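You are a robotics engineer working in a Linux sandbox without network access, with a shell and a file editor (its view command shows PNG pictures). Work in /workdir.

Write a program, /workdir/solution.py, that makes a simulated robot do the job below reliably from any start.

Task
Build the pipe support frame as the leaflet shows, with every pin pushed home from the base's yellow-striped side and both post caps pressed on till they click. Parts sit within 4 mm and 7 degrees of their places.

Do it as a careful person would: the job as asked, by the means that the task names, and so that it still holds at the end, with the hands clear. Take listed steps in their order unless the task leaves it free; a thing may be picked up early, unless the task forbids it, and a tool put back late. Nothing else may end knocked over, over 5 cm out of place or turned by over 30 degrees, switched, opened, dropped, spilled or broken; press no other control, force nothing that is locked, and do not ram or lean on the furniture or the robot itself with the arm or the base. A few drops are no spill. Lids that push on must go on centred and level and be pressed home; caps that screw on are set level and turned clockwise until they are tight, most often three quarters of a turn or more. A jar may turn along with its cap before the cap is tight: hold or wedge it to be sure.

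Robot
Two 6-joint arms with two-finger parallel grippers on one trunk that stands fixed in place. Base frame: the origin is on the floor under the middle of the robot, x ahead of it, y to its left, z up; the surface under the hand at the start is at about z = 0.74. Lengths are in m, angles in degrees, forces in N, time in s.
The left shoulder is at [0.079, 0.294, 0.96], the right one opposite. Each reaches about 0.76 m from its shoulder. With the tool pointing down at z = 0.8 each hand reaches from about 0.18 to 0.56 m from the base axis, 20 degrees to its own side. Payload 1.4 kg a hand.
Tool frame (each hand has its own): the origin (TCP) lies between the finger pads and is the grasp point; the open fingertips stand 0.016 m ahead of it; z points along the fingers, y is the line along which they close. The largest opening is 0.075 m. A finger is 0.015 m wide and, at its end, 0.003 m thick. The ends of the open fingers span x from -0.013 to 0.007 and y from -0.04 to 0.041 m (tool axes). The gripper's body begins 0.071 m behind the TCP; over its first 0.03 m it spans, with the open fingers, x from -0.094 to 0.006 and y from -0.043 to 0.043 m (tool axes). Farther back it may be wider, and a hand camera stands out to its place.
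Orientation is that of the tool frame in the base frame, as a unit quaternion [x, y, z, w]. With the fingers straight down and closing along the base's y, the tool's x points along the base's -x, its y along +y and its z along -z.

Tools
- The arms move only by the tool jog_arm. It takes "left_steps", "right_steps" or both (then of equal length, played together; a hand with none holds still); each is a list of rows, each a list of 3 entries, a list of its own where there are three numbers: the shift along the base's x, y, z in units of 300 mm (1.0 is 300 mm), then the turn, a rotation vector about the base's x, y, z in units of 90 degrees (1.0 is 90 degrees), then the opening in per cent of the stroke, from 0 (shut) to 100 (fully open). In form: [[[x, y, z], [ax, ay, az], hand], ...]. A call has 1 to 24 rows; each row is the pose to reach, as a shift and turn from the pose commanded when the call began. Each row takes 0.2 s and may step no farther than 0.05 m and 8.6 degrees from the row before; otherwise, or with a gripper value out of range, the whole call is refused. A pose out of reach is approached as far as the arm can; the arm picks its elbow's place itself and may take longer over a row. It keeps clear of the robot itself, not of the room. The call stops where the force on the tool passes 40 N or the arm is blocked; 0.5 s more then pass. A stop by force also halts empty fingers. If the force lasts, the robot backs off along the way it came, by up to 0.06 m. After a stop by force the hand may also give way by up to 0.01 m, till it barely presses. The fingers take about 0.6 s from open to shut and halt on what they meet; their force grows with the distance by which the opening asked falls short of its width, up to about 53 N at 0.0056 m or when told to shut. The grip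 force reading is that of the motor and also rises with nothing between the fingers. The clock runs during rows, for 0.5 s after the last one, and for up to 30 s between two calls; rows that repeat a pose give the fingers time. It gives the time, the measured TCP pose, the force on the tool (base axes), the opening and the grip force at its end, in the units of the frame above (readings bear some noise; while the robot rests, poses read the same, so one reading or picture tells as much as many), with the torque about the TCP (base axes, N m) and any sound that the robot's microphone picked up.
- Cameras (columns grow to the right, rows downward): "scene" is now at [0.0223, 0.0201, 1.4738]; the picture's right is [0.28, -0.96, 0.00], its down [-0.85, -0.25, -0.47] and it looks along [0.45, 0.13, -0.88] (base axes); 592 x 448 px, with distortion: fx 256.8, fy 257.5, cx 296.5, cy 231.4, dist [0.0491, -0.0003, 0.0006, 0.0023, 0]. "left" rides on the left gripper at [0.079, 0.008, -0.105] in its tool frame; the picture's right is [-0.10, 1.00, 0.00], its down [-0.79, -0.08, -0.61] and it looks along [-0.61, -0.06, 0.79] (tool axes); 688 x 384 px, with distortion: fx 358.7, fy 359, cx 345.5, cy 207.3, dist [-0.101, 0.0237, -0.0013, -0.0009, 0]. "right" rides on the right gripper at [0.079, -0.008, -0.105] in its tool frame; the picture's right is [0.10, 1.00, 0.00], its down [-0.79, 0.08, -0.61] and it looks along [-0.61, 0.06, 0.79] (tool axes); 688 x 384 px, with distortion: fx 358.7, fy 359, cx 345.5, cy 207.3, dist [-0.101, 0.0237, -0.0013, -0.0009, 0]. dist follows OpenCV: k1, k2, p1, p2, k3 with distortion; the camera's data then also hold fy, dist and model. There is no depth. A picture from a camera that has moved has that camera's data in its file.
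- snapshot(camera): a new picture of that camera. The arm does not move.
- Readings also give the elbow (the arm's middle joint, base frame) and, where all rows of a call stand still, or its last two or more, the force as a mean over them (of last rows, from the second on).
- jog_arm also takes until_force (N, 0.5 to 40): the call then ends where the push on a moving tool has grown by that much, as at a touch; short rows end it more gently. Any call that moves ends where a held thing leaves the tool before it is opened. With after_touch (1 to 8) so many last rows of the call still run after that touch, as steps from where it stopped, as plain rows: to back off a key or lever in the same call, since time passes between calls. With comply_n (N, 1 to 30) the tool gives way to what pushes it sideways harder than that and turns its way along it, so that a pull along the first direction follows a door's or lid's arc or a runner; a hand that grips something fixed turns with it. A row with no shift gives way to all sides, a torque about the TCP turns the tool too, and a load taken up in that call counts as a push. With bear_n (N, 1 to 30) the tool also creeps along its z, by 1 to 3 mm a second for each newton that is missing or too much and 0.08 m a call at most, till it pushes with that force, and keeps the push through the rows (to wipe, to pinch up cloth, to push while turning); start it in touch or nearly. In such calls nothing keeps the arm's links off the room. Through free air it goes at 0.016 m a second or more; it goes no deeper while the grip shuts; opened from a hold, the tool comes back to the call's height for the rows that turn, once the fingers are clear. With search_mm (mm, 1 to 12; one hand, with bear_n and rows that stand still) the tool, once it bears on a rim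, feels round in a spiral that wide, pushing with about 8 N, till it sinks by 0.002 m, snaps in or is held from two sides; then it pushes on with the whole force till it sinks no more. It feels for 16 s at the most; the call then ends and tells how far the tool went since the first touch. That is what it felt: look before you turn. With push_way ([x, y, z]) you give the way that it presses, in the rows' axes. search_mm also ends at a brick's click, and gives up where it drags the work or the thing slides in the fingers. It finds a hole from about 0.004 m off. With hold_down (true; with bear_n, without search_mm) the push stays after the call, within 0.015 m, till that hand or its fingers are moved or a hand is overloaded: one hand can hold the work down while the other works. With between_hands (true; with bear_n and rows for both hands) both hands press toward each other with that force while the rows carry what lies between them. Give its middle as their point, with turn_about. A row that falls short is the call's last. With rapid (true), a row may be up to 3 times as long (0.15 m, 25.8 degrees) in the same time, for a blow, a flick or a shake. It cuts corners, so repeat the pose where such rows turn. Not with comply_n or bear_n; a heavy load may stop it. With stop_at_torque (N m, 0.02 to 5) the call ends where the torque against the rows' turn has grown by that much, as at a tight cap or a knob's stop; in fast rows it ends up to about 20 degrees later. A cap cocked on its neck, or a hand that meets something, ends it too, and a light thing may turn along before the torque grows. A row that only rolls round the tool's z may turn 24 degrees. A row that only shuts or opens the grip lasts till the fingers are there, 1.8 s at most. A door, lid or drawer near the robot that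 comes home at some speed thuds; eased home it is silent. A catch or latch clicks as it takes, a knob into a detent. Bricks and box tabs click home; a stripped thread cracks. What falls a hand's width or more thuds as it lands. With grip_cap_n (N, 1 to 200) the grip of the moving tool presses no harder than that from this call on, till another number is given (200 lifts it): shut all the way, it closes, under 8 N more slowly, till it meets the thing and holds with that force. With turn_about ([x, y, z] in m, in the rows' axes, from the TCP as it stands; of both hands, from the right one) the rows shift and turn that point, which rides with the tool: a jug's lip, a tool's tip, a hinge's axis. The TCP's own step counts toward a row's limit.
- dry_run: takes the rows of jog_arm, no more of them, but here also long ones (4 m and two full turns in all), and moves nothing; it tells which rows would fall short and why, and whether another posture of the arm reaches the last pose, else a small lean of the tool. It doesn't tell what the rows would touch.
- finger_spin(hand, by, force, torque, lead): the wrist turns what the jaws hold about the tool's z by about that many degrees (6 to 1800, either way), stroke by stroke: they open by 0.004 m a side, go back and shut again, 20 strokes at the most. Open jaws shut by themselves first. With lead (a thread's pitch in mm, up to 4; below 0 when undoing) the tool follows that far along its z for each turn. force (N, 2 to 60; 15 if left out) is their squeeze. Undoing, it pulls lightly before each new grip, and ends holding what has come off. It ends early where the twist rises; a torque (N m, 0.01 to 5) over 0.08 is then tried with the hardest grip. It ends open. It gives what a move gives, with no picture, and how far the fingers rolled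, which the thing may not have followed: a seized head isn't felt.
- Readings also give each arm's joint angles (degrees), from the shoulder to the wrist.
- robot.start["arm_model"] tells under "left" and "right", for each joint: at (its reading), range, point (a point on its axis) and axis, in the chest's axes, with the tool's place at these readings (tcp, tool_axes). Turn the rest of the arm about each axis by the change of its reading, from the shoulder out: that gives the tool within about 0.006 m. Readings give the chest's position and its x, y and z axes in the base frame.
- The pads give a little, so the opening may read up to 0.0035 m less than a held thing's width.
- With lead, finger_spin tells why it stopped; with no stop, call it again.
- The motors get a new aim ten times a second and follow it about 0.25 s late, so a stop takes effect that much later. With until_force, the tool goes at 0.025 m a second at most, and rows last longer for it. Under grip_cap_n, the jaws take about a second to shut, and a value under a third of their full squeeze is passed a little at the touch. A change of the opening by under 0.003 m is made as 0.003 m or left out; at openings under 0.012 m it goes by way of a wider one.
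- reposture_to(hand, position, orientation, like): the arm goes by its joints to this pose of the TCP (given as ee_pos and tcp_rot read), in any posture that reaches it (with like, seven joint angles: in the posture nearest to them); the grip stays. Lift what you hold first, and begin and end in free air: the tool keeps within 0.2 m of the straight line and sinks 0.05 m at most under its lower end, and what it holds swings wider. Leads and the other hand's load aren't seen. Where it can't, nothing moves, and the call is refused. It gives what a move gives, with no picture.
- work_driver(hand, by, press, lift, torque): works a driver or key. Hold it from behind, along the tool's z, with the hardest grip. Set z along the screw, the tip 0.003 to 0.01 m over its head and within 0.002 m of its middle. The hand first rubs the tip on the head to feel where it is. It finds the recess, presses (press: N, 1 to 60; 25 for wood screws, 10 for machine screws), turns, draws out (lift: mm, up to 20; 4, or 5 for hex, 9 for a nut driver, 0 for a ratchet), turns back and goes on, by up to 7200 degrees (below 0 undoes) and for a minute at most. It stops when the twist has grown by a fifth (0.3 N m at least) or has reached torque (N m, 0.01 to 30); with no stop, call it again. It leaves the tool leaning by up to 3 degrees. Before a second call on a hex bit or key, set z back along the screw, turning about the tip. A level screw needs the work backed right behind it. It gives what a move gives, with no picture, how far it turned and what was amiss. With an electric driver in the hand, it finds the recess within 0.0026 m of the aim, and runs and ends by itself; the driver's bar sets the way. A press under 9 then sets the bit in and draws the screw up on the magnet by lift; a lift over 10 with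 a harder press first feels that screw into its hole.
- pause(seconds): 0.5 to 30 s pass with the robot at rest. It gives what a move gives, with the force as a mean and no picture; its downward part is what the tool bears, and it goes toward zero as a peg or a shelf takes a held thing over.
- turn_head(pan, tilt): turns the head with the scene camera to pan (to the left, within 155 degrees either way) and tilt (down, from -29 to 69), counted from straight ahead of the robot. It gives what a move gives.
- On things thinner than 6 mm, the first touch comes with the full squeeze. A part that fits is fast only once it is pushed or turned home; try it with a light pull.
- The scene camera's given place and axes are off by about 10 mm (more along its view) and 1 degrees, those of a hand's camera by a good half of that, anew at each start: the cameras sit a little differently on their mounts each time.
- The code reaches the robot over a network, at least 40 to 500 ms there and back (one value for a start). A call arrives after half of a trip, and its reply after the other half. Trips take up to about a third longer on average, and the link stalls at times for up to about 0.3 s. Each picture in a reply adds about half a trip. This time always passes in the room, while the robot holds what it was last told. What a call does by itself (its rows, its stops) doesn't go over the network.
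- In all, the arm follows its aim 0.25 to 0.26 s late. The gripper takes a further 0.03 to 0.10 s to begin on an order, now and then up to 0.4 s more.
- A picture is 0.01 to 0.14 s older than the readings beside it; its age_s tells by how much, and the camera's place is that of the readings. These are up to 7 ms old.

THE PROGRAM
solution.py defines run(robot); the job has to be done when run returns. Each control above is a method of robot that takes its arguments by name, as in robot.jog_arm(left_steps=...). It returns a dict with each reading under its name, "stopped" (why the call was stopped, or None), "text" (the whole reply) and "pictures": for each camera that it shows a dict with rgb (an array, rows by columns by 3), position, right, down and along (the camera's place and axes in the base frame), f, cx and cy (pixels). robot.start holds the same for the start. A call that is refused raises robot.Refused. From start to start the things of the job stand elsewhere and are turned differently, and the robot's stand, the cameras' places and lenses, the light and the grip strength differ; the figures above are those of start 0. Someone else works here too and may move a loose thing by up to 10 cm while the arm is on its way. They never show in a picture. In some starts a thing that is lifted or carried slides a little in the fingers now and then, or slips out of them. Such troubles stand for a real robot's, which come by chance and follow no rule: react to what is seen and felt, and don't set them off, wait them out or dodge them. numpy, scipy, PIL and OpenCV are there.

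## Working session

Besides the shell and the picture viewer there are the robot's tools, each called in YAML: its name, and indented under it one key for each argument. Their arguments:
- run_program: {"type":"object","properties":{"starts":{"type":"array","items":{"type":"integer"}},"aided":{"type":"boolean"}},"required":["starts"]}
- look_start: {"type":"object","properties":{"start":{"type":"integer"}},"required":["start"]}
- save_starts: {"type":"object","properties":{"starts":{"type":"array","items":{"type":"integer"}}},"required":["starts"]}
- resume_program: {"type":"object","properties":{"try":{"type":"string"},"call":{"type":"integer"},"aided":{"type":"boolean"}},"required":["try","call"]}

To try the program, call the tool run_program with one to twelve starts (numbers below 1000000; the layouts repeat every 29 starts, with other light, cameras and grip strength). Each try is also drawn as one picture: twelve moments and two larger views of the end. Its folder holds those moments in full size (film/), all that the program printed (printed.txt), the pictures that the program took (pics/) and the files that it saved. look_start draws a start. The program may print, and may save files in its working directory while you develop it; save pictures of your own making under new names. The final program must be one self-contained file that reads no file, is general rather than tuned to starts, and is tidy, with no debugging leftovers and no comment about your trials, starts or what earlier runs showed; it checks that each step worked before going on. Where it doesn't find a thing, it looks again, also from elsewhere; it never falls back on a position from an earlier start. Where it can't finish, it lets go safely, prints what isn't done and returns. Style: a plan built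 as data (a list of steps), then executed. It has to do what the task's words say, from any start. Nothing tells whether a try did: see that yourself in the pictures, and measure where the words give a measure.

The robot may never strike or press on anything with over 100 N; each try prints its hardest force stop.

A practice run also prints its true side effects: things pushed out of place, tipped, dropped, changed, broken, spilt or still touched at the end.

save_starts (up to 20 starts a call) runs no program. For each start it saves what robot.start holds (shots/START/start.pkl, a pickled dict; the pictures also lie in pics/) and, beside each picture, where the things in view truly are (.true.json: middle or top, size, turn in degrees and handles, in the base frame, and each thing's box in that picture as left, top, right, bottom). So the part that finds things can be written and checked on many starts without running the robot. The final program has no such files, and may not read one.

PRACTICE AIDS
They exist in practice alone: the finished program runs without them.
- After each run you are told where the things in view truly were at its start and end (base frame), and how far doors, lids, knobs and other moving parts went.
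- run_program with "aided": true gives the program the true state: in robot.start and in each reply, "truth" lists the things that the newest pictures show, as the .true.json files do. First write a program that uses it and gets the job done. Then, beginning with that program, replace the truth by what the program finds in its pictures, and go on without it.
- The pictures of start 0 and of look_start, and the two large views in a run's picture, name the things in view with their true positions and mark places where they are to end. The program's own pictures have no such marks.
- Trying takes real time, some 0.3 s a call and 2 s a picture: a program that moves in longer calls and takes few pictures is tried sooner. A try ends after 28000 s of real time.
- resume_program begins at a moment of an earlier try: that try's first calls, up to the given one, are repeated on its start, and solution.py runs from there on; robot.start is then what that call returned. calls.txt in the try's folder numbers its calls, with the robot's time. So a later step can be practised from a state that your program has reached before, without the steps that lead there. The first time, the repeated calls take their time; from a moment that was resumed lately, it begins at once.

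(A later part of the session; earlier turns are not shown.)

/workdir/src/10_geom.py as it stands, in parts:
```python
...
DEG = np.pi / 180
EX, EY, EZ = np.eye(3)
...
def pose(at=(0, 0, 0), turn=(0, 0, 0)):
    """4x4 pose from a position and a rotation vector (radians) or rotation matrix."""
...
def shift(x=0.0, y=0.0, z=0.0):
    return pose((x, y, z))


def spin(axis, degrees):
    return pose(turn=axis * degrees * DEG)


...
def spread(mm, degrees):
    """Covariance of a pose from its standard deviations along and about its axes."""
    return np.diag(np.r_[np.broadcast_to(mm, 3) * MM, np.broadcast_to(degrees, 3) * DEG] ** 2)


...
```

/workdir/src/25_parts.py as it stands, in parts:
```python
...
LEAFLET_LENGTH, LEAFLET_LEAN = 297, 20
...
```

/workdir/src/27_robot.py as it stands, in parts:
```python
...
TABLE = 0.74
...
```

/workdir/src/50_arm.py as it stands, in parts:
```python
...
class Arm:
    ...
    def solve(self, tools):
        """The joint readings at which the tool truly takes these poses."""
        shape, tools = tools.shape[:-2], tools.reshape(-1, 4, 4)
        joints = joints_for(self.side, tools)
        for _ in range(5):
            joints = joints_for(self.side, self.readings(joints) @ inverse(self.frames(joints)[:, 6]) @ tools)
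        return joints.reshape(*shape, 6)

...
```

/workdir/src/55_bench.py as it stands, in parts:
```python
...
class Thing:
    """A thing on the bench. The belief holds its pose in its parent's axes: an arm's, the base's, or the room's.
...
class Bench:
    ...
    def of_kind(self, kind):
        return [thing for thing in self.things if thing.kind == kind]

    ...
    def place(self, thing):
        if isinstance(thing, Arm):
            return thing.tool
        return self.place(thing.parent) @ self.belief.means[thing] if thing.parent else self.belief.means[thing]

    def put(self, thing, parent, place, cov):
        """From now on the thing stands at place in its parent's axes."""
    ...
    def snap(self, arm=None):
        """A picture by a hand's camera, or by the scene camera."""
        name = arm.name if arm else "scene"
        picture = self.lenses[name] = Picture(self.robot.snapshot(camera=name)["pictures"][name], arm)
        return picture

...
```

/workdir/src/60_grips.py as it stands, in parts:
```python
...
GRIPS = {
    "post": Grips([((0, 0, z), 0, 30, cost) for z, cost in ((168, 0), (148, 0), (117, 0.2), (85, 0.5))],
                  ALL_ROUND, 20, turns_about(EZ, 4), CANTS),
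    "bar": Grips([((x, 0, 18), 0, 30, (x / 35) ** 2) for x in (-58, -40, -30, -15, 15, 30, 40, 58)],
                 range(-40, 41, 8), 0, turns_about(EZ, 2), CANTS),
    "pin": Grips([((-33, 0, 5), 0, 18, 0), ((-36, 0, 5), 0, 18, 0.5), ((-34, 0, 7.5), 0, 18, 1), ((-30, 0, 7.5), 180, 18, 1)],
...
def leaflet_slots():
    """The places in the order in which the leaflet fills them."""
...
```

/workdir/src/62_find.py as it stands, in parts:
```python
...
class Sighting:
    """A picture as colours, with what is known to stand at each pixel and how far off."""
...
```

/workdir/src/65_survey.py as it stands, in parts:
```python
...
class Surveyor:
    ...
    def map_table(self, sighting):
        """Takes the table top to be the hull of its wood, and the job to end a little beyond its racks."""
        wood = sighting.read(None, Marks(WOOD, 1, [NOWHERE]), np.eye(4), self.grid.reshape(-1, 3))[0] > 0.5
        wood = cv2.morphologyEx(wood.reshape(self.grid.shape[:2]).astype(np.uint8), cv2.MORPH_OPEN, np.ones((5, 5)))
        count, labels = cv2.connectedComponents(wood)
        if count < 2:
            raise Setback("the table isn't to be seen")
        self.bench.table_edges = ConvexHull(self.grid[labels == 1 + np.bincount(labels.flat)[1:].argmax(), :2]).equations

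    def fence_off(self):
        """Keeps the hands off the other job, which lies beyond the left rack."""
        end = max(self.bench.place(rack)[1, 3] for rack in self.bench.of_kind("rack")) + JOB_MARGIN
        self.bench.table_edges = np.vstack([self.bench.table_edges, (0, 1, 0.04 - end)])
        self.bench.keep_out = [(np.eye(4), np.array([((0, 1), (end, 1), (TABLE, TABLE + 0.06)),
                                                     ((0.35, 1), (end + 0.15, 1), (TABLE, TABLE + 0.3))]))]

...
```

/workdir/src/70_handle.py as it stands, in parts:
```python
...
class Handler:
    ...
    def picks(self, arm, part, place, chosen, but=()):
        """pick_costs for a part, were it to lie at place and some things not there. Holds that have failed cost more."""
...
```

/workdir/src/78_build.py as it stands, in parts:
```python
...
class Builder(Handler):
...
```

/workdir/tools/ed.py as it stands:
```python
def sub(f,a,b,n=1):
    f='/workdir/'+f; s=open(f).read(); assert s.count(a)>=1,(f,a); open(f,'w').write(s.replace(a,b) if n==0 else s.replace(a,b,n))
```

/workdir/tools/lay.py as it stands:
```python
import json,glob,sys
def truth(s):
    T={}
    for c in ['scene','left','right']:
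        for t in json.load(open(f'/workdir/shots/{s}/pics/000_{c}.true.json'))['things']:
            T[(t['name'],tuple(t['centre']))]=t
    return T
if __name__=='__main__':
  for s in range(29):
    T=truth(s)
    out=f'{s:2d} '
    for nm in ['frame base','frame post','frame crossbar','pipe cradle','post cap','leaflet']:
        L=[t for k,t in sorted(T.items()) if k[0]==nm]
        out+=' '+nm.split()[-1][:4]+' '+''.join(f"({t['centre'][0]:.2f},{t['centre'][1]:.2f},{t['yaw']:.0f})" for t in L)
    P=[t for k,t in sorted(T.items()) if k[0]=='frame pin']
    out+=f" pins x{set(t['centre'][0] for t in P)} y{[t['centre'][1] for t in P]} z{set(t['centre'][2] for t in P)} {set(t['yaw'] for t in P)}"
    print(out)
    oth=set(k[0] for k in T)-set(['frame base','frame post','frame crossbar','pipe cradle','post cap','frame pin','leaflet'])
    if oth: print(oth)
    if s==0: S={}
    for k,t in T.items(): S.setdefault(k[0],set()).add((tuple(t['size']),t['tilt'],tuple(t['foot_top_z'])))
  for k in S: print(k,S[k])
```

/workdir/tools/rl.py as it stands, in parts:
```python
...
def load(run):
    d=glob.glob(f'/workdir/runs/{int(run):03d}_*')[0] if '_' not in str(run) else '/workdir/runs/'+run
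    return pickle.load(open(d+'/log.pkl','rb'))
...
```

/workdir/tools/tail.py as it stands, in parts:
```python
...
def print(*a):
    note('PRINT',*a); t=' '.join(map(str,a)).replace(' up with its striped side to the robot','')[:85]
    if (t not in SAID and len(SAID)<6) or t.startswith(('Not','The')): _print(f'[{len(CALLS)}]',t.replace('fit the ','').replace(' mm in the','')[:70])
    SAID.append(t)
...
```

View /workdir/view/a.png

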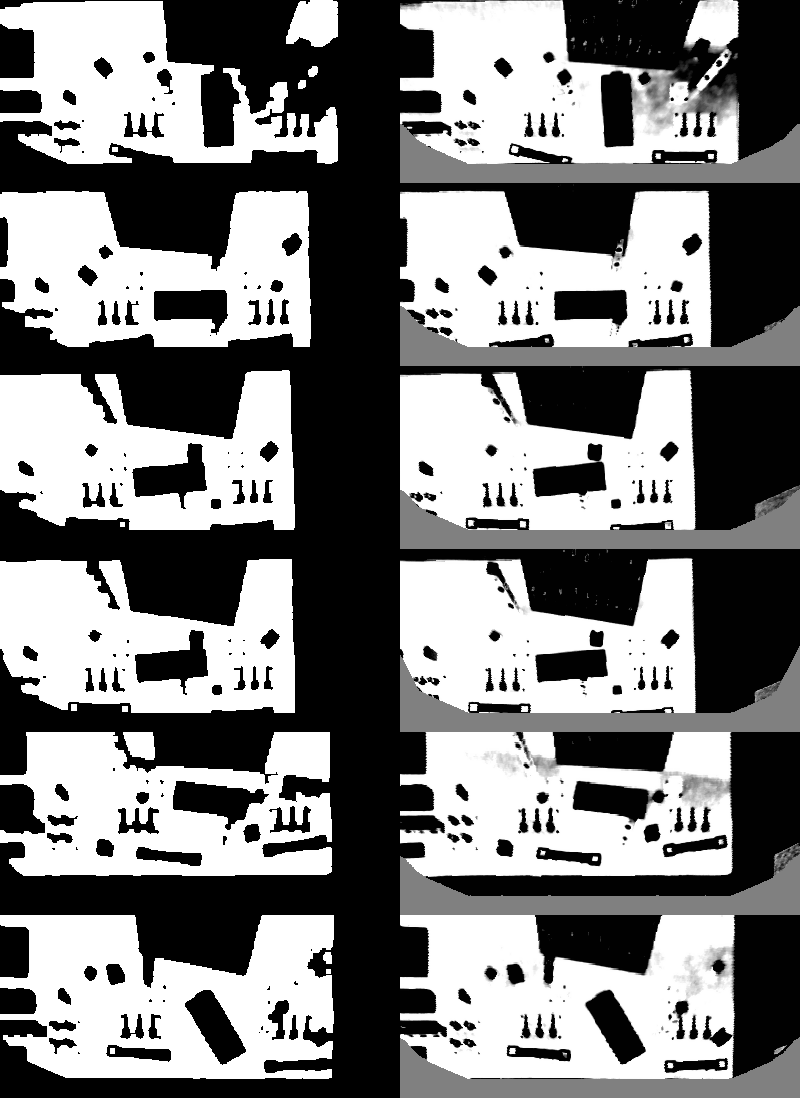

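```bash
cd /workdir; cat tools/ed.py; cat > /tmp/e.py <<'E'
from ed import sub
sub('src/65_survey.py','''        """Takes the table top to be the hull of its wood, and the job to end a little beyond its racks."""''','''        """Takes the table top to be the least rectangle round its wood."""''')
sub('src/65_survey.py','''self.grid.reshape(-1, 3))[0] > 0.5''','''self.grid.reshape(-1, 3))[0] > 0.3''')
sub('src/65_survey.py','''        self.bench.table_edges = ConvexHull(self.grid[labels == 1 + np.bincount(labels.flat)[1:].argmax(), :2]).equations
''','''        top = self.grid[labels == 1 + np.bincount(labels.flat)[1:].argmax(), :2]
        self.bench.table_edges = ConvexHull(cv2.boxPoints(cv2.minAreaRect(top.astype(np.float32)))).equations
''')
E
tools/py /tmp/e.py; cat > /tmp/a.py <<'E'
from rl import *
import glob
np.set_printoptions(precision=3)
for run in sorted(os.path.basename(x) for x in glob.glob('runs/01[6-9]*')+glob.glob('runs/020*')):
    L=load(run); C=L['calls']
    i=[k for k,c in enumerate(C) if c[0]=='snapshot'][0]
    class F:
        start=dict(C[i-1][2]); 
        def snapshot(s,camera): return C[i][2]
    p=C[i][2]['pictures']['scene']
    F.start['pictures']={'left':p,'right':p}
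    b=Bench(F()); sv=Surveyor(b); s=Sighting(b,b.snap()); sv.map_table(s)
    E=b.table_edges; print(run,E[E[:,0].argmin()],E[E[:,1].argmin()],E[E[:,0].argmax()])
E
tools/py /tmp/a.py; cat src/27_robot.py; tools/n 020_start174 50 200 | grep -v search | head -70
```

```text
def sub(f,a,b,n=1):
    f='/workdir/'+f; s=open(f).read(); assert s.count(a)>=1,(f,a); open(f,'w').write(s.replace(a,b) if n==0 else s.replace(a,b,n))
016_start102 [-1.    -0.     0.196] [ 0.    -1.    -0.548] [ 1.    -0.    -0.824]
016_start61 [-1.     0.     0.196] [-0.    -1.    -0.536] [ 1.    -0.    -0.848]
016_start63 [-1.    -0.     0.196] [ 0.    -1.    -0.444] [ 1.   -0.   -0.84]
016_start64 [-1.    -0.     0.196] [ 0.    -1.    -0.532] [ 1.    -0.    -0.848]
016_start66 [-1.    -0.     0.196] [ 0.   -1.   -0.48] [ 1.    -0.    -0.804]
016_start70 [-1.     0.     0.196] [-0.    -1.    -0.488] [ 1.    -0.    -0.832]
017_start87 [-1.     0.     0.196] [-0.    -1.    -0.408] [ 1.    -0.    -0.824]
017_start94 [-1.    -0.     0.216] [ 0.    -1.    -0.504] [ 1.    -0.    -0.848]
017_start96 [-1.    -0.006  0.195] [ 0.006 -1.    -0.434] [ 1.     0.006 -0.834]
017_start98 [-1.    -0.     0.204] [ 0.    -1.    -0.428] [ 1.    -0.    -0.848]
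018_start101 [-1.     0.     0.272] [-0.    -1.    -0.528] [ 1.    -0.    -0.848]
018_start116 [-1.     0.     0.196] [-0.  -1.  -0.4] [ 1.    -0.    -0.848]
018_start123 [-1.   -0.    0.24] [ 0.    -1.    -0.504] [ 1.    -0.    -0.848]
018_start125 [-1.     0.     0.196] [-0.    -1.    -0.432] [ 1.    -0.    -0.848]
018_start131 [-1.    -0.     0.196] [ 0.    -1.    -0.552] [ 1.   -0.   -0.84]
018_start97 [-1.    -0.     0.196] [ 0.    -1.    -0.536] [ 1.    -0.    -0.848]
019_start117 [-1.    -0.     0.196] [ 0.    -1.    -0.576] [ 1.    -0.    -0.848]
019_start118 [-1.    -0.     0.204] [ 0.    -1.    -0.564] [ 1.    -0.    -0.848]
019_start119 [-1.    -0.     0.196] [ 0.    -1.    -0.548] [ 1.    -0.    -0.812]
019_start120 [-1.  -0.   0.2] [ 0.    -1.    -0.436] [ 1.    -0.    -0.848]
019_start145 [-1.     0.     0.196] [-0.   -1.   -0.38] [ 1.    -0.    -0.808]
019_start160 [-1.     0.     0.196] [-0.    -1.    -0.536] [ 1.    -0.    -0.824]
020_start150 [-1.    -0.     0.196] [ 0.    -1.    -0.444] [ 1.    -0.    -0.816]
020_start151 [-1.     0.     0.196] [-0.    -1.    -0.532] [ 1.    -0.    -0.848]
020_start153 [-1.     0.     0.196] [-0.    -1.    -0.472] [ 1.    -0.    -0.804]
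020_start174 [-1.     0.     0.196] [-0.   -1.   -0.38] [ 1.    -0.    -0.832]
020_start177 [-1.     0.     0.196] [-0.    -1.    -0.552] [ 1.    -0.    -0.844]
020_start189 [-1.   0.   0.2] [-0.    -1.    -0.552] [ 1.    -0.    -0.848]


# ---------------------------------------------------------------- the robot's build (mm)

TABLE = 0.74
STROKE = 75
DOWN = spin(EY, 180)
REST = np.array([0, 0, 90, 0, 90, 0])
JOINT_LOW = np.array([-120, -60, 22, -88, 15, -118])
JOINT_HIGH = np.array([120, 118, 175, 88, 165, 118])
LEVERS = np.array([0.45, 0.45, 0.38, 0.28, 0.2, 0.14]) * DEG
STIFFNESS = np.array([4.7, 6, 6, 0.3, 0.3, 0.3])
FREE_LAG = np.array([0.5, 0.8, 1, 2.2, 2.2, 1.2])
MOUNTS = {"left": pose(np.array([79.25, 7.56, -105.39]) * MM, np.array([-28.46, -31.33, 91.77]) * DEG),
          "right": pose(np.array([79.25, -7.71, -103.74]) * MM, np.array([-30.57, -27.7, 81.12]) * DEG)}
FINGER_PROFILE = ((7, 16), (-3, 16), (-55, -30), (-94, -38), (-94, -56), (7, -56))
GRIPPER_BODY = (-94, 7), (-44, 44), (-88, -55)
# Limbs as (joint that carries it, end, end, radius), with the arm at rest and its shoulder on y = 0.
LIMBS = ((1, (80, 0, 1000), (80, 0, 1224), 50), (2, (80, 0, 1224), (140, 0, 1284), 50),
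         (2, (140, 0, 1284), (325, 0, 1284), 42), (3, (325, 0, 1290), (399, 0, 1345), 38),
         (4, (395, 0, 1284), (420, 0, 1284), 36), (5, (420, 0, 1284), (462, 0, 1284), 30),
         (5, (452, 0, 1250), (452, 0, 1175), 11), (5, (460, -6, 1161), (460, 6, 1161), 16),
         (5, (441, -8, 1154), (441, 8, 1154), 17))
UPPER_ARM = np.array([((32, 128), (-38, 38), (930, 1224))]) * MM
# The robot's stand, its camera pole, the table top and the room's bounds, in m.
ROOM = np.array([((-0.3, 0.162), (-0.44, 0.44), (0.78, 0.86)), ((-0.07, 0.01), (-0.04, 0.04), (0.86, 1.6)),
                 ((-0.07, 0.08), (-0.09, 0.09), (1.38, 1.6)), ((-1, 2), (-2, 2), (0, TABLE)),
                 ((0.9, 2), (-2, 2), (0, 2)), ((-1, 2), (0.9, 2), (0, 2)), ((-1, 2), (-2, -0.85), (0, 2))])
SHOULDERS = np.array([((-0.02, 0.108), (y - 0.06, y + 0.06), (0.86, 0.96)) for y in (-0.3, 0.3)])
STAND = box(*ROOM[0] / MM)


def tool_turn(yaw, pitch):
    """The tool pointing down, then pitched forward and turned about the vertical."""
    return spin(EZ, yaw) @ spin(EY, -pitch) @ DOWN


def rest_frames(side):
    """The six joints' frames (z along the axis) and the tool's, with the arm at rest; side is 1 for the left."""
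    points = (60, 0, 960), (80, 0, 960), (80, 0, 1224), (325, 0, 1284), (399, 0, 1284), (399, 0, 1284), (565.3, 0, 1240)
    turns = (spin(EX, 90 + 90 * side), *[spin(EX, -90)] * 3, spin(EX, 90 - 90 * side), spin(EY, -90 * side), spin(EY, 90))
    return np.array([shift(y=0.3 * side) @ shift(*np.array(p) * MM) @ t for p, t in zip(points, turns)])


def chain(links, joints):
    """The frames of the six joints and of the tool, for each row of joint angles."""
    angles = (np.atleast_2d(joints) - REST) * DEG
    turns = np.tile(np.eye(4), (len(angles), 6, 1, 1))
    turns[..., 0, 0] = turns[..., 1, 1] = np.cos(angles)
    turns[..., 1, 0], turns[..., 0, 1] = np.sin(angles), -np.sin(angles)
    frames = [np.eye(4)]
    for j in range(6):
        frames.append(frames[-1] @ links[j] @ turns[:, j])
    return np.stack(frames[1:] + [frames[-1] @ links[6]], axis=1)


def joints_for(side, tools):
    """Joint angles of the flawless arm for each tool pose; out of reach, the arm is stretched."""
    x, z = tools[:, :3, 0], tools[:, :3, 2]
    wrist = tools[:, :3, 3] - 0.1663 * z - 0.044 * x - [0.06, 0.3 * side, 0.96]
    out = unit(wrist * [1, 1, 0])
    pitch = np.arctan2(-z[:, 2], (z * out).sum(1))
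    sideways = np.arcsin(np.clip((z * np.cross(EZ, out)).sum(1), -1, 1))
    r, v = (wrist * out).sum(1) - 0.02 - 0.074 * np.cos(pitch), wrist[:, 2] + 0.074 * np.sin(pitch)
    upper, fore = 0.264, np.hypot(0.245, 0.06)
    bend = np.arccos(np.clip((r * r + v * v - upper ** 2 - fore ** 2) / (2 * upper * fore), -1, 1))
    shoulder = np.arctan2(r, v) - np.arctan2(fore * np.sin(bend), upper + fore * np.cos(bend))
    elbow = bend + np.arctan2(0.06, 0.245)
    level = -np.sin(pitch)[:, None] * out - np.cos(pitch)[:, None] * EZ
    roll = np.arctan2((x * np.cross(z, level)).sum(1), (x * level).sum(1))
    return np.column_stack([-side * np.arctan2(out[:, 1], out[:, 0]), shoulder, elbow,
                            pitch - shoulder - elbow + np.pi / 2, np.pi / 2 + side * sideways, -side * roll]) / DEG


def joint_slack(joints):
    return np.minimum(joints - JOINT_LOW, JOINT_HIGH - joints).min(axis=-1)


def finger_thickness(z):
    return np.interp(z, (-56, -46, -14, 16), (27, 22, 8, 3))


def hand_skin(opening):
    """Points all over the fingers and the gripper's body, in tool axes."""
    rim = np.vstack([beads(a, b, 8 if max(a[1], b[1]) > 0 else 14)[1:]
                     for a, b in zip(FINGER_PROFILE, FINGER_PROFILE[1:] + FINGER_PROFILE[:1])])
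    x, z = np.vstack([rim, [(-5, 0), (-10, -15), (-25, -18), (-10, -35), (-30, -35)]]).T
    fingers = [np.column_stack([x, side * (opening / 2 + depth * finger_thickness(z)), z])
               for side in (-1, 1) for depth in (0, 1)]
    return np.vstack(fingers + [box_edges(GRIPPER_BODY, 18), [(x, 0, -55) for x in range(-80, 0, 16)]]) * MM


@lru_cache(maxsize=None)
def hand_shape(opening):
    """The fingers as their own camera sees them, in tool axes."""
    s = Shape(2.5, ((-24, 7), (-opening / 2 - 8, opening / 2 + 8), (-3, 16)),
              ((-60, 7), (-opening / 2 - 16, opening / 2 + 16), (-30, -3)),
              ((-94, 7), (-opening / 2 - 27, opening / 2 + 27), (-56, -30)), GRIPPER_BODY)
    for side in (-1, 1):
        tip_out, tip_in, back, slope, knee, root = (
            np.array([x, side * (y + opening / 2), z]) for x, y, z in
            ((6.04, 2.9, 14.15), (6.04, 0.12, 14.15), (-5.8, -0.36, 12.63), (-40.19, 1.43, -25), (6.79, 7.37, -14),
             (6.62, 21.04, -46)))
        for a, b, out in ((tip_out, knee, side * EY), (knee, root, side * EY), (back, slope, -side * EY),
                          (tip_in, back, -side * EY), (tip_in, tip_out, (0.8, 0, 0.6))):
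            s.line(a, b, (0.6, 0, -0.8), out, cue=DARKER, kind=s.DECAL)
    return s


@lru_cache(maxsize=None)
def hand_solids(opening):
    tip = ((7, 16), (-4, 16), (7, -14), (-37, -14))
    wedge = ((7, -14), (-37, -14), (-56, -30), (7, -56), (-56, -56))
    heel = ((-50, -29), (-94, -37), (-94, -56), (-50, -56))
    return [Solid([np.array([x, side * (opening / 2 + y), z]) * MM for x, z in piece for y in (0, finger_thickness(z))])
            for side in (-1, 1) for piece in (tip, wedge, heel)] + [box(*GRIPPER_BODY)]
[50] peer_at post [0.282, 0.05, 0.74]
[50] travel right [0.256, -0.098, 0.974]
[52] peer_at pin [0.339, 0.328, 0.763]
[52] travel right [0.16, -0.5, 1.0]
[53] travel left [0.227, 0.368, 0.938]
[55] peer_at bar [0.22, 0.388, 0.74]
[55] travel left [0.182, 0.338, 0.952]
[57] peer_at cap [0.515, 0.418, 0.74]
[57] travel left [0.363, 0.402, 0.892]
[60]   review cap [0.514, 0.418, 0.74] 0 -> -1 [0.33 1.  ]
[60] peer_at cap [0.514, 0.418, 0.74]
[60] travel left [0.38, 0.345, 0.892]
[62] peer_at post [0.616, 0.327, 0.74]
[62] travel left [0.434, 0.357, 0.931]
[64] survey []
[64]   ease -> [0.399, 0.109, 0.74] -85 11.3
[64] mount ======== left post
[64] take left post cost 0.5 hold 11 [  0.   0. 168.] lean 20 twin 0 cant 0 way 0
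[64] travel left [0.287, 0.062, 0.961]
[77]      truth-belief post [-4.  4. -2.] tilt 1 1.2 yaw -21.0 69.6
[77] travel left [0.389, 0.209, 0.981]
[80]      truth-belief post [-2.  2. -3.] tilt 0 0.6 yaw 5.0 95.3
[82]      truth-belief post [-3.  2. -3.] tilt 1 0.3 yaw 5.0 95.0
[82]   doubts_at_mouth -> [0.92]
[99]   probe -> short 2.7 side [-0.9  0.7 -0. ]
[101] travel left [0.395, 0.207, 0.928]
[105]   inspect -> left post [1.5 0.4 1. ]
[105] mount ======== right post
[105] take left post cost 0.5 hold 16 [  0.   0. 168.] lean 30 twin 3 cant 0 way 0
[105] travel left [0.584, 0.332, 0.956]
[122]      truth-belief post [-3. -2. -3.] tilt 1 0.7 yaw -9.0 -9.1
[122] travel left [0.404, 0.01, 0.983]
[125]      truth-belief post [-5.  2. -1.] tilt 1 1.1 yaw 5.0 5.0
[129]      truth-belief post [-4.  3. -1.] tilt 0 0.2 yaw 5.0 5.4
[129]   doubts_at_mouth -> [1.11]
[147]   probe -> short 0.2 side [-0.1  0.6 -0. ]
[149] travel left [0.399, 0.009, 0.925]
[152]   inspect -> right post [1.4 0.5 0.7]
[152] mount ======== pin at 30 mm in the left post
[152] take left pin cost 4.0 hold 38 [-30.    0.    7.5] lean 10 twin 0 cant 0 way 0
[152] travel left [0.306, -0.173, 0.826]
[166]      truth-belief pin [-4.  5. -1.] tilt 90 89.8 yaw -89.0 -89.4
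[166] travel left [0.287, 0.186, 0.786]
[171]      truth-belief pin [-1.  2. -0.] tilt 90 90.2 yaw -85.0 -84.9
[172]      truth-belief pin [-2.  3. -0.] tilt 90 89.9 yaw -85.0 -85.4
[172]   doubts_at_mouth -> [1.21]
[191]   probe -> short -1.2 side [-0.   0.   0.8]
[192] travel left [0.344, 0.29, 0.844]
[197]   inspect -> pin at 30 mm in the left post [0.7 1.2 0.7]
[197] mount ======== pin at 30 mm in the right post
[197] take right pin cost 3.6 hold 5 [-33.   0.   5.] lean 20 twin 0 cant 0 way 2
[197] travel left [0.16, 0.5, 1.0]
[199] travel right [0.31, -0.224, 0.825]
```

```bash
cd /workdir; ls shots | head -40 | tr '\n' ' '; ls shots/0 shots/0/pics; cat > /tmp/a.py <<'E'
import json,glob,numpy as np
for n in range(29):
    T={}
    for f in glob.glob(f'/workdir/shots/{n}/pics/*.true.json'):
        J=json.load(open(f)); J=J if isinstance(J,list) else J.get('things',J)
        for t in J: T[(t['name'],tuple(np.round(t.get('centre',[0]),2)))]=t
    print(n,[ (np.round(t['centre'][:2],3).tolist(),round(t['yaw'])) for k,t in T.items() if k[0]=='frame crossbar'], 'minx others',min(round(t['centre'][0],3) for k,t in T.items() if k[0] in('pipe cradle','post cap','frame post')))
E
tools/py /tmp/a.py
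```

```text
0 1 10 11 12 13 14 15 16 17 18 19 2 20 21 22 23 24 25 26 27 28 3 4 5 6 7 8 9 shots/0:
pics
start.pkl

shots/0/pics:
000_left.json
000_left.png
000_left.true.json
000_right.json
000_right.png
000_right.true.json
000_scene.json
000_scene.png
000_scene.true.json
0 [([0.22, 0.391], -92), ([0.192, -0.169], -87)] minx others 0.277
1 [([0.282, 0.24], -98), ([0.272, -0.376], -90)] minx others 0.332
2 [([0.428, 0.083], -167), ([0.275, -0.385], -103)] minx others 0.261
3 [([0.212, 0.237], -104), ([0.212, -0.317], -90)] minx others 0.406
4 [([0.257, 0.221], -85), ([0.251, -0.204], -97)] minx others 0.308
5 [([0.212, 0.308], -82), ([0.215, -0.23], -84)] minx others 0.253
6 [([0.248, 0.097], -99), ([0.264, -0.356], -74)] minx others 0.443
7 [([0.286, 0.287], -92), ([0.405, -0.177], 179)] minx others 0.407
8 [([0.22, 0.294], -79), ([0.218, -0.312], -79)] minx others 0.317
9 [([0.234, 0.312], -90), ([0.212, -0.255], -84)] minx others 0.31
10 [([0.277, 0.231], -94), ([0.238, -0.377], -87)] minx others 0.352
11 [([0.288, 0.311], -91), ([0.286, -0.176], -100)] minx others 0.315
12 [([0.241, 0.227], -80), ([0.217, -0.324], -86)] minx others 0.431
13 [([0.281, 0.329], -85), ([0.27, -0.235], -96)] minx others 0.352
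14 [([0.343, 0.107], -96), ([0.381, -0.378], -81)] minx others 0.381
15 [([0.213, 0.248], -79), ([0.229, -0.254], -88)] minx others 0.234
16 [([0.243, 0.246], -89), ([0.336, -0.137], 79)] minx others 0.348
17 [([0.214, 0.409], -91), ([0.232, -0.179], -84)] minx others 0.228
18 [([0.327, 0.337], 86), ([0.343, -0.27], -94)] minx others 0.415
19 [([0.254, 0.23], -89), ([0.265, -0.267], -79)] minx others 0.324
20 [([0.244, 0.217], -94), ([0.219, -0.315], -93)] minx others 0.222
21 [([0.29, 0.387], -88), ([0.289, -0.245], -84)] minx others 0.275
22 [([0.245, 0.181], -93), ([0.286, -0.307], -80)] minx others 0.351
23 [([0.216, 0.16], -96), ([0.213, -0.236], -93)] minx others 0.381
24 [([0.217, 0.193], -107), ([0.218, -0.311], -94)] minx others 0.329
25 [([0.202, 0.285], -99), ([0.227, -0.297], 94)] minx others 0.228
26 [([0.279, 0.324], -93), ([0.276, -0.281], -100)] minx others 0.554
27 [([0.307, 0.361], -99), ([0.337, -0.195], 82)] minx others 0.399
28 [([0.222, 0.147], -83), ([0.203, -0.318], -96)] minx others 0.199
```

```bash
cd /workdir; cat tools/sim.py tools/aided.py | head -120; grep -h -A14 "take.*bar.*cant [1-4]" runs/0{1[6-9],20}*/notes.txt | grep -E "take|held|MOVED|truth" | head -40 | cut -c1-150
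```

```text
from dev import *
import pickle,json,time
import lay
KIND={'frame base':'base','frame post':'post','frame crossbar':'bar','frame pin':'pin','pipe cradle':'cradle','post cap':'cap'}
class FakeRobot:
    class Refused(Exception): pass
    def __init__(s,n): s.start=pickle.load(open(f'/workdir/shots/{n}/start.pkl','rb'))
def empty(n=0):
    b=Bench(FakeRobot(n)); b.caution=1
    for a in b.arms: a.joints=a.solve(shift(.16,.5*a.side,1.0)@tool_turn(60*a.side,0))
    return b
def aided_put(bench,T,rng):
    for th in [t for t in bench.things if t.loose]: bench.lose(th)
    placed=[(t.kind,apply(bench.place(t),EZ*MID[t.kind])) for t in bench.things if t.kind in MID]
    for t in T:
        k=KIND.get(t['name'])
        if k=='base' and bench.of_kind('base'):
            b=bench.of_kind('base')[0]
            if gap(bench.place(b),true_pose(t))[0]>.015: bench.put(b,None,true_pose(t),spread((5,5,0.3),(0.1,0.1,3)))
        elif k and not any(k==a and np.linalg.norm(p-t['centre'])<.02 for a,p in placed):
            n=0 if k=='pin' else 1; P=true_pose(t); P=pose(P[:3,3])@pose(n*np.r_[rng.normal(size=2)*0.003,0],EZ*n*rng.normal()*2*DEG)@pose(-P[:3,3])@P
            bench.put(Thing(k),None,P,in_axes(P,spread((5,5,0.3),(0.1,0.1,3))))
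        if t['name']=='leaflet' and not bench.of_kind('leaflet'):
            bench.put(Thing('leaflet'),None,pose((*t['centre'][:2],TABLE),EZ*(t['yaw']+90)*DEG)@shift(-0.0965)@spin(EY,LEAFLET_LEAN),spread(5,1))
    if not bench.of_kind('rack'):
        P=np.array([bench.place(p)[:3,3] for p in bench.of_kind('pin')]); c0=np.median(P[P[:,1]<0],axis=0)*[1,1,0]+[0,.3,TABLE]
        for s in(1,-1):
            c=c0+[0,.3*s,0]
            bench.put(Thing('rack'),None,pose(c),spread((5,5,0.3),(0.1,0.1,1)))
            bench.put(Thing('holder'),None,pose(c+[0.13,-s*0.066,0]),spread((8,8,0.3),(0.1,0.1,1)))
        bench.keep_out=[(np.eye(4),np.array([((0,1),(c0[1]+.53,1),(.74,.8))]))]
        bench.bare=lambda p:(p[...,0]>c0[0]-.21)&(p[...,1]>c0[1]-.44)&(p[...,1]<c0[1]+.5)
LEAF=[]
def look_round(self):
    self.bench.robot.turn_head(pan=0,tilt=58); self.bench.snap(); aided_put(self.bench,LEAF[:1]+CALLS[-1][2]['truth'],np.random.default_rng(1))
def first_look(self):
    bench=self.bench
    for arm in bench.arms: arm.glide(shift(z=max(0,0.99-arm.tool[2,3]))@arm.tool); arm.swing(arm.solve(arm.parking))
    for pan,tilt in((22,62),(-22,62),(0,45)): bench.robot.turn_head(pan=pan,tilt=tilt); bench.snap(); LEAF.extend(t for t in CALLS[-1][2]['truth'] if t['name']=='leaflet' and t['centre'][1]<.45)
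    look_round(self)
    for arm in bench.arms: bench.lenses[arm.name]=Picture(bench.robot.start['pictures'][arm.name],arm)
Surveyor.first_look=first_look; Surveyor.look_round=look_round
[834] take left bar cost 5.9 hold 18 [-40.   0.  18.] lean 16 twin 1 cant 1 way 0
[850]      truth-belief bar [-2.  1.  1.] tilt 9 8.5 yaw -84.0 -83.9
[850]    fit 850 left bar held n92 sup 0.82 sur 1.6 [ 1.1  0.   2.5 -0.4 -0.6  0.5]
[853]      truth-belief bar [-1.  1. -0.] tilt 1 0.9 yaw -97.0 -96.8
[853]    fit 853 left bar held n93 sup 0.83 sur 1.0 [-0.3 -0.1  0.2 -0.1  0.2 -0.1]
[856]      truth-belief bar [-1. -1. -1.] tilt 1 0.1 yaw -97.0 -96.3
[483] take right bar cost 5.3 hold 14 [-40.   0.  18.] lean 16 twin 1 cant 1 way 0
[488] take right bar cost 5.3 hold 14 [-40.   0.  18.] lean 16 twin 1 cant 1 way 0
[490] take right bar cost 5.3 hold 14 [-40.   0.  18.] lean 16 twin 1 cant 1 way 0
[492] take right bar cost 5.3 hold 14 [-40.   0.  18.] lean 16 twin 1 cant 1 way 0
[494] take right bar cost 5.3 hold 14 [-40.   0.  18.] lean 16 twin 1 cant 1 way 0
[427] take right bar cost 4.8 hold 14 [-40.   0.  18.] lean 16 twin 1 cant 1 way 0
[442]      truth-belief bar [ 7. -2.  2.] tilt 9 7.9 yaw -79.0 -79.3
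[442]    fit 442 right bar held n74 sup 0.89 sur 2.6 [ 0.3 -0.3  2.6 -0.9  0.3 -0.2]
[446]      truth-belief bar [ 6. -3. -0.] tilt 1 0.7 yaw -82.0 -82.2
[446]    fit 446 right bar held n76 sup 0.85 sur 0.4 [ 0.   0.1  0.3  0.  -0.1  0.1]
[449]      truth-belief bar [ 5. -2. -2.] tilt 0 0.2 yaw -82.0 -82.1
[449]    fit 449 right bar held n76 sup 0.84 sur 0.1 [ 0.   0.1  0.1  0.  -0.   0. ]
[464] take left bar cost 8.4 hold 5 [-58.   0.  18.] lean 0 twin 0 cant 2 way 0
[476]      truth-belief bar [0. 3. 0.] tilt 8 8.3 yaw -92.0 88.2
[476]    fit 476 left bar held n128 sup 0.82 sur 0.4 [-0.1  0.2  1.   0.4  0.1 -0.1]
[480]      truth-belief bar [-5.  1. -1.] tilt 1 0.6 yaw 95.0 -84.8
[480]    fit 480 left bar held n128 sup 0.89 sur 0.4 [-0.1 -0.1  0.2 -0.2 -0.1 -0.1]
[482]      truth-belief bar [-5.  0. -2.] tilt 1 0.1 yaw 94.0 -85.4
[482]    fit 482 left bar held n128 sup 0.89 sur 0.2 [ 0.  -0.1 -0.  -0.2 -0.1 -0. ]
[565] take right bar cost 4.4 hold 14 [-40.   0.  18.] lean 16 twin 0 cant 2 way 0
[632] take right bar cost 4.6 hold 14 [-40.   0.  18.] lean 16 twin 1 cant 1 way 0
[655]      truth-belief bar [3. 4. 0.] tilt 8 8.1 yaw -90.0 -90.0
[655]    fit 655 right bar held n68 sup 0.85 sur 1.4 [ 0.4 -0.5  1.8 -1.1 -0.3 -0.1]
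[659]      truth-belief bar [ 3.  3. -2.] tilt 2 1.2 yaw -85.0 -84.8
[659]    fit 659 right bar held n68 sup 0.89 sur 0.5 [ 0.  -0.1  0.3 -0.3 -0.   0. ]
```

```bash
cd /workdir; cat > tools/scn.py <<'E'
from rl import *
import json,time
KIND={'frame base':'base','frame post':'post','frame crossbar':'bar','frame pin':'pin','pipe cradle':'cradle','post cap':'cap'}
class FakeRobot:
    class Refused(Exception): pass
    def __init__(s,n): s.start=pickle.load(open(f'/workdir/shots/{n}/start.pkl','rb'))
def true_pose(t):
    k=KIND[t['name']]; h={'pin':0,'base':.0285,'post':.095,'bar':.015,'cradle':.015,'cap':.0115}[k]
    P=pose(t['centre'])@spin(EZ,t['yaw'])
    if k=='pin': return P@spin(EZ,90)@spin(EY,t['tilt']-90)
    return P@spin(EX,t['tilt'])@shift(z=-h)
def scene(n):
    b=Bench(FakeRobot(n)); b.caution=1; T={}
    for a in b.arms: a.joints=a.command=a.solve(a.parking)
    for f in glob.glob(f'/workdir/shots/{n}/pics/*.true.json'):
        J=json.load(open(f)); J=J if isinstance(J,list) else J.get('things',J)
        for t in J: T[(t['name'],tuple(np.round(t.get('centre',[0]),2)))]=t
    for t in T.values():
        if t['name'] in KIND: b.put(Thing(KIND[t['name']]),None,true_pose(t),spread(1,1))
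        if t['name']=='leaflet' and t['centre'][1]<.45: b.put(Thing('leaflet'),None,pose((*t['centre'][:2],TABLE),EZ*(t['yaw']+90)*DEG)@shift(-0.0965)@spin(EY,LEAFLET_LEAN),spread(5,1))
    P=np.array([b.place(p)[:3,3] for p in b.of_kind('pin')]); c0=np.median(P[P[:,1]<0],axis=0)*[1,1,0]+[0,.3,TABLE]
    for s in(1,-1):
        c=c0+[0,.3*s,0]
        b.put(Thing('rack'),None,pose(c),spread(1,1)); b.put(Thing('holder'),None,pose(c+[0.13,-s*0.066,0]),spread(1,1))
    b.table_edges=np.array([(-1,0,max(.196,c0[0]-.22)),(0,-1,c0[1]-.45),(1,0,-.84)]); Surveyor(b).fence_off()
    return Builder(b,leaflet_slots())
E
cat > /tmp/a.py <<'E'
from scn import *
GRIPS['bar'].cants=np.array([0,-9,9,-18,18,-27,27,-36,36])
for n in range(29):
    B=scene(n); b=B.bench; out=[]
    for part in b.things:
        if part.loose and part.kind!='pin' and b.place(part)[0,3]<0.24:
            g=GRIPS[part.kind]; t=time.time()
            c=np.array([B.picks(a,part,b.place(part),g.every)+g.costs[:,None,None,None] for a in b.arms])
            per=c.min(axis=(0,1,2,4)); per=[per[0]]+[min(per[i:i+2]) for i in range(1,len(per),2)]
            out.append(f'{part.kind} {b.place(part)[0,3]:.3f} {np.round(per,1)}')
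    if out: print(n,' | '.join(out))
E
tools/py /tmp/a.py
```

```text
0 bar 0.220 [0.7 3.  inf inf inf] | bar 0.192 [inf inf inf inf inf]
3 bar 0.212 [ 1.  3. inf inf inf] | bar 0.212 [inf  3. inf inf inf]
5 bar 0.212 [ 2.  3. inf inf inf] | bar 0.215 [1.2 3.  inf inf inf]
8 bar 0.220 [0.7 3.  inf inf inf] | bar 0.218 [0.7 3.  inf inf inf]
9 bar 0.234 [0.7 3.  inf inf inf] | bar 0.212 [3.3 3.  inf inf inf]
10 bar 0.238 [0.7 3.  inf inf inf]
12 bar 0.217 [0.7 3.  inf inf inf]
15 bar 0.213 [1.2 3.  inf inf inf] | bar 0.229 [0.7 3.  inf inf inf] | cradle 0.234 [0.5 2.3 7.4]
17 bar 0.214 [3.3 3.  inf inf inf] | bar 0.232 [0.7 3.  inf inf inf] | cradle 0.228 [0.5 2.3 7.4]
20 post 0.222 [0.5 2.7 inf] | bar 0.219 [0.7 3.  inf inf inf]
23 bar 0.216 [0.7 3.  inf inf inf] | bar 0.213 [inf  3. inf inf inf]
24 bar 0.217 [0.7 3.  inf inf inf] | bar 0.218 [0.7 3.  inf inf inf]
25 bar 0.202 [inf 3.2 inf inf inf] | cradle 0.228 [0.8 2.6 7.4] | bar 0.227 [0.7 3.  inf inf inf]
28 bar 0.222 [0.7 3.  inf inf inf] | cradle 0.199 [0.5 2.3 7.4] | bar 0.203 [inf 4.1 inf inf inf]
```

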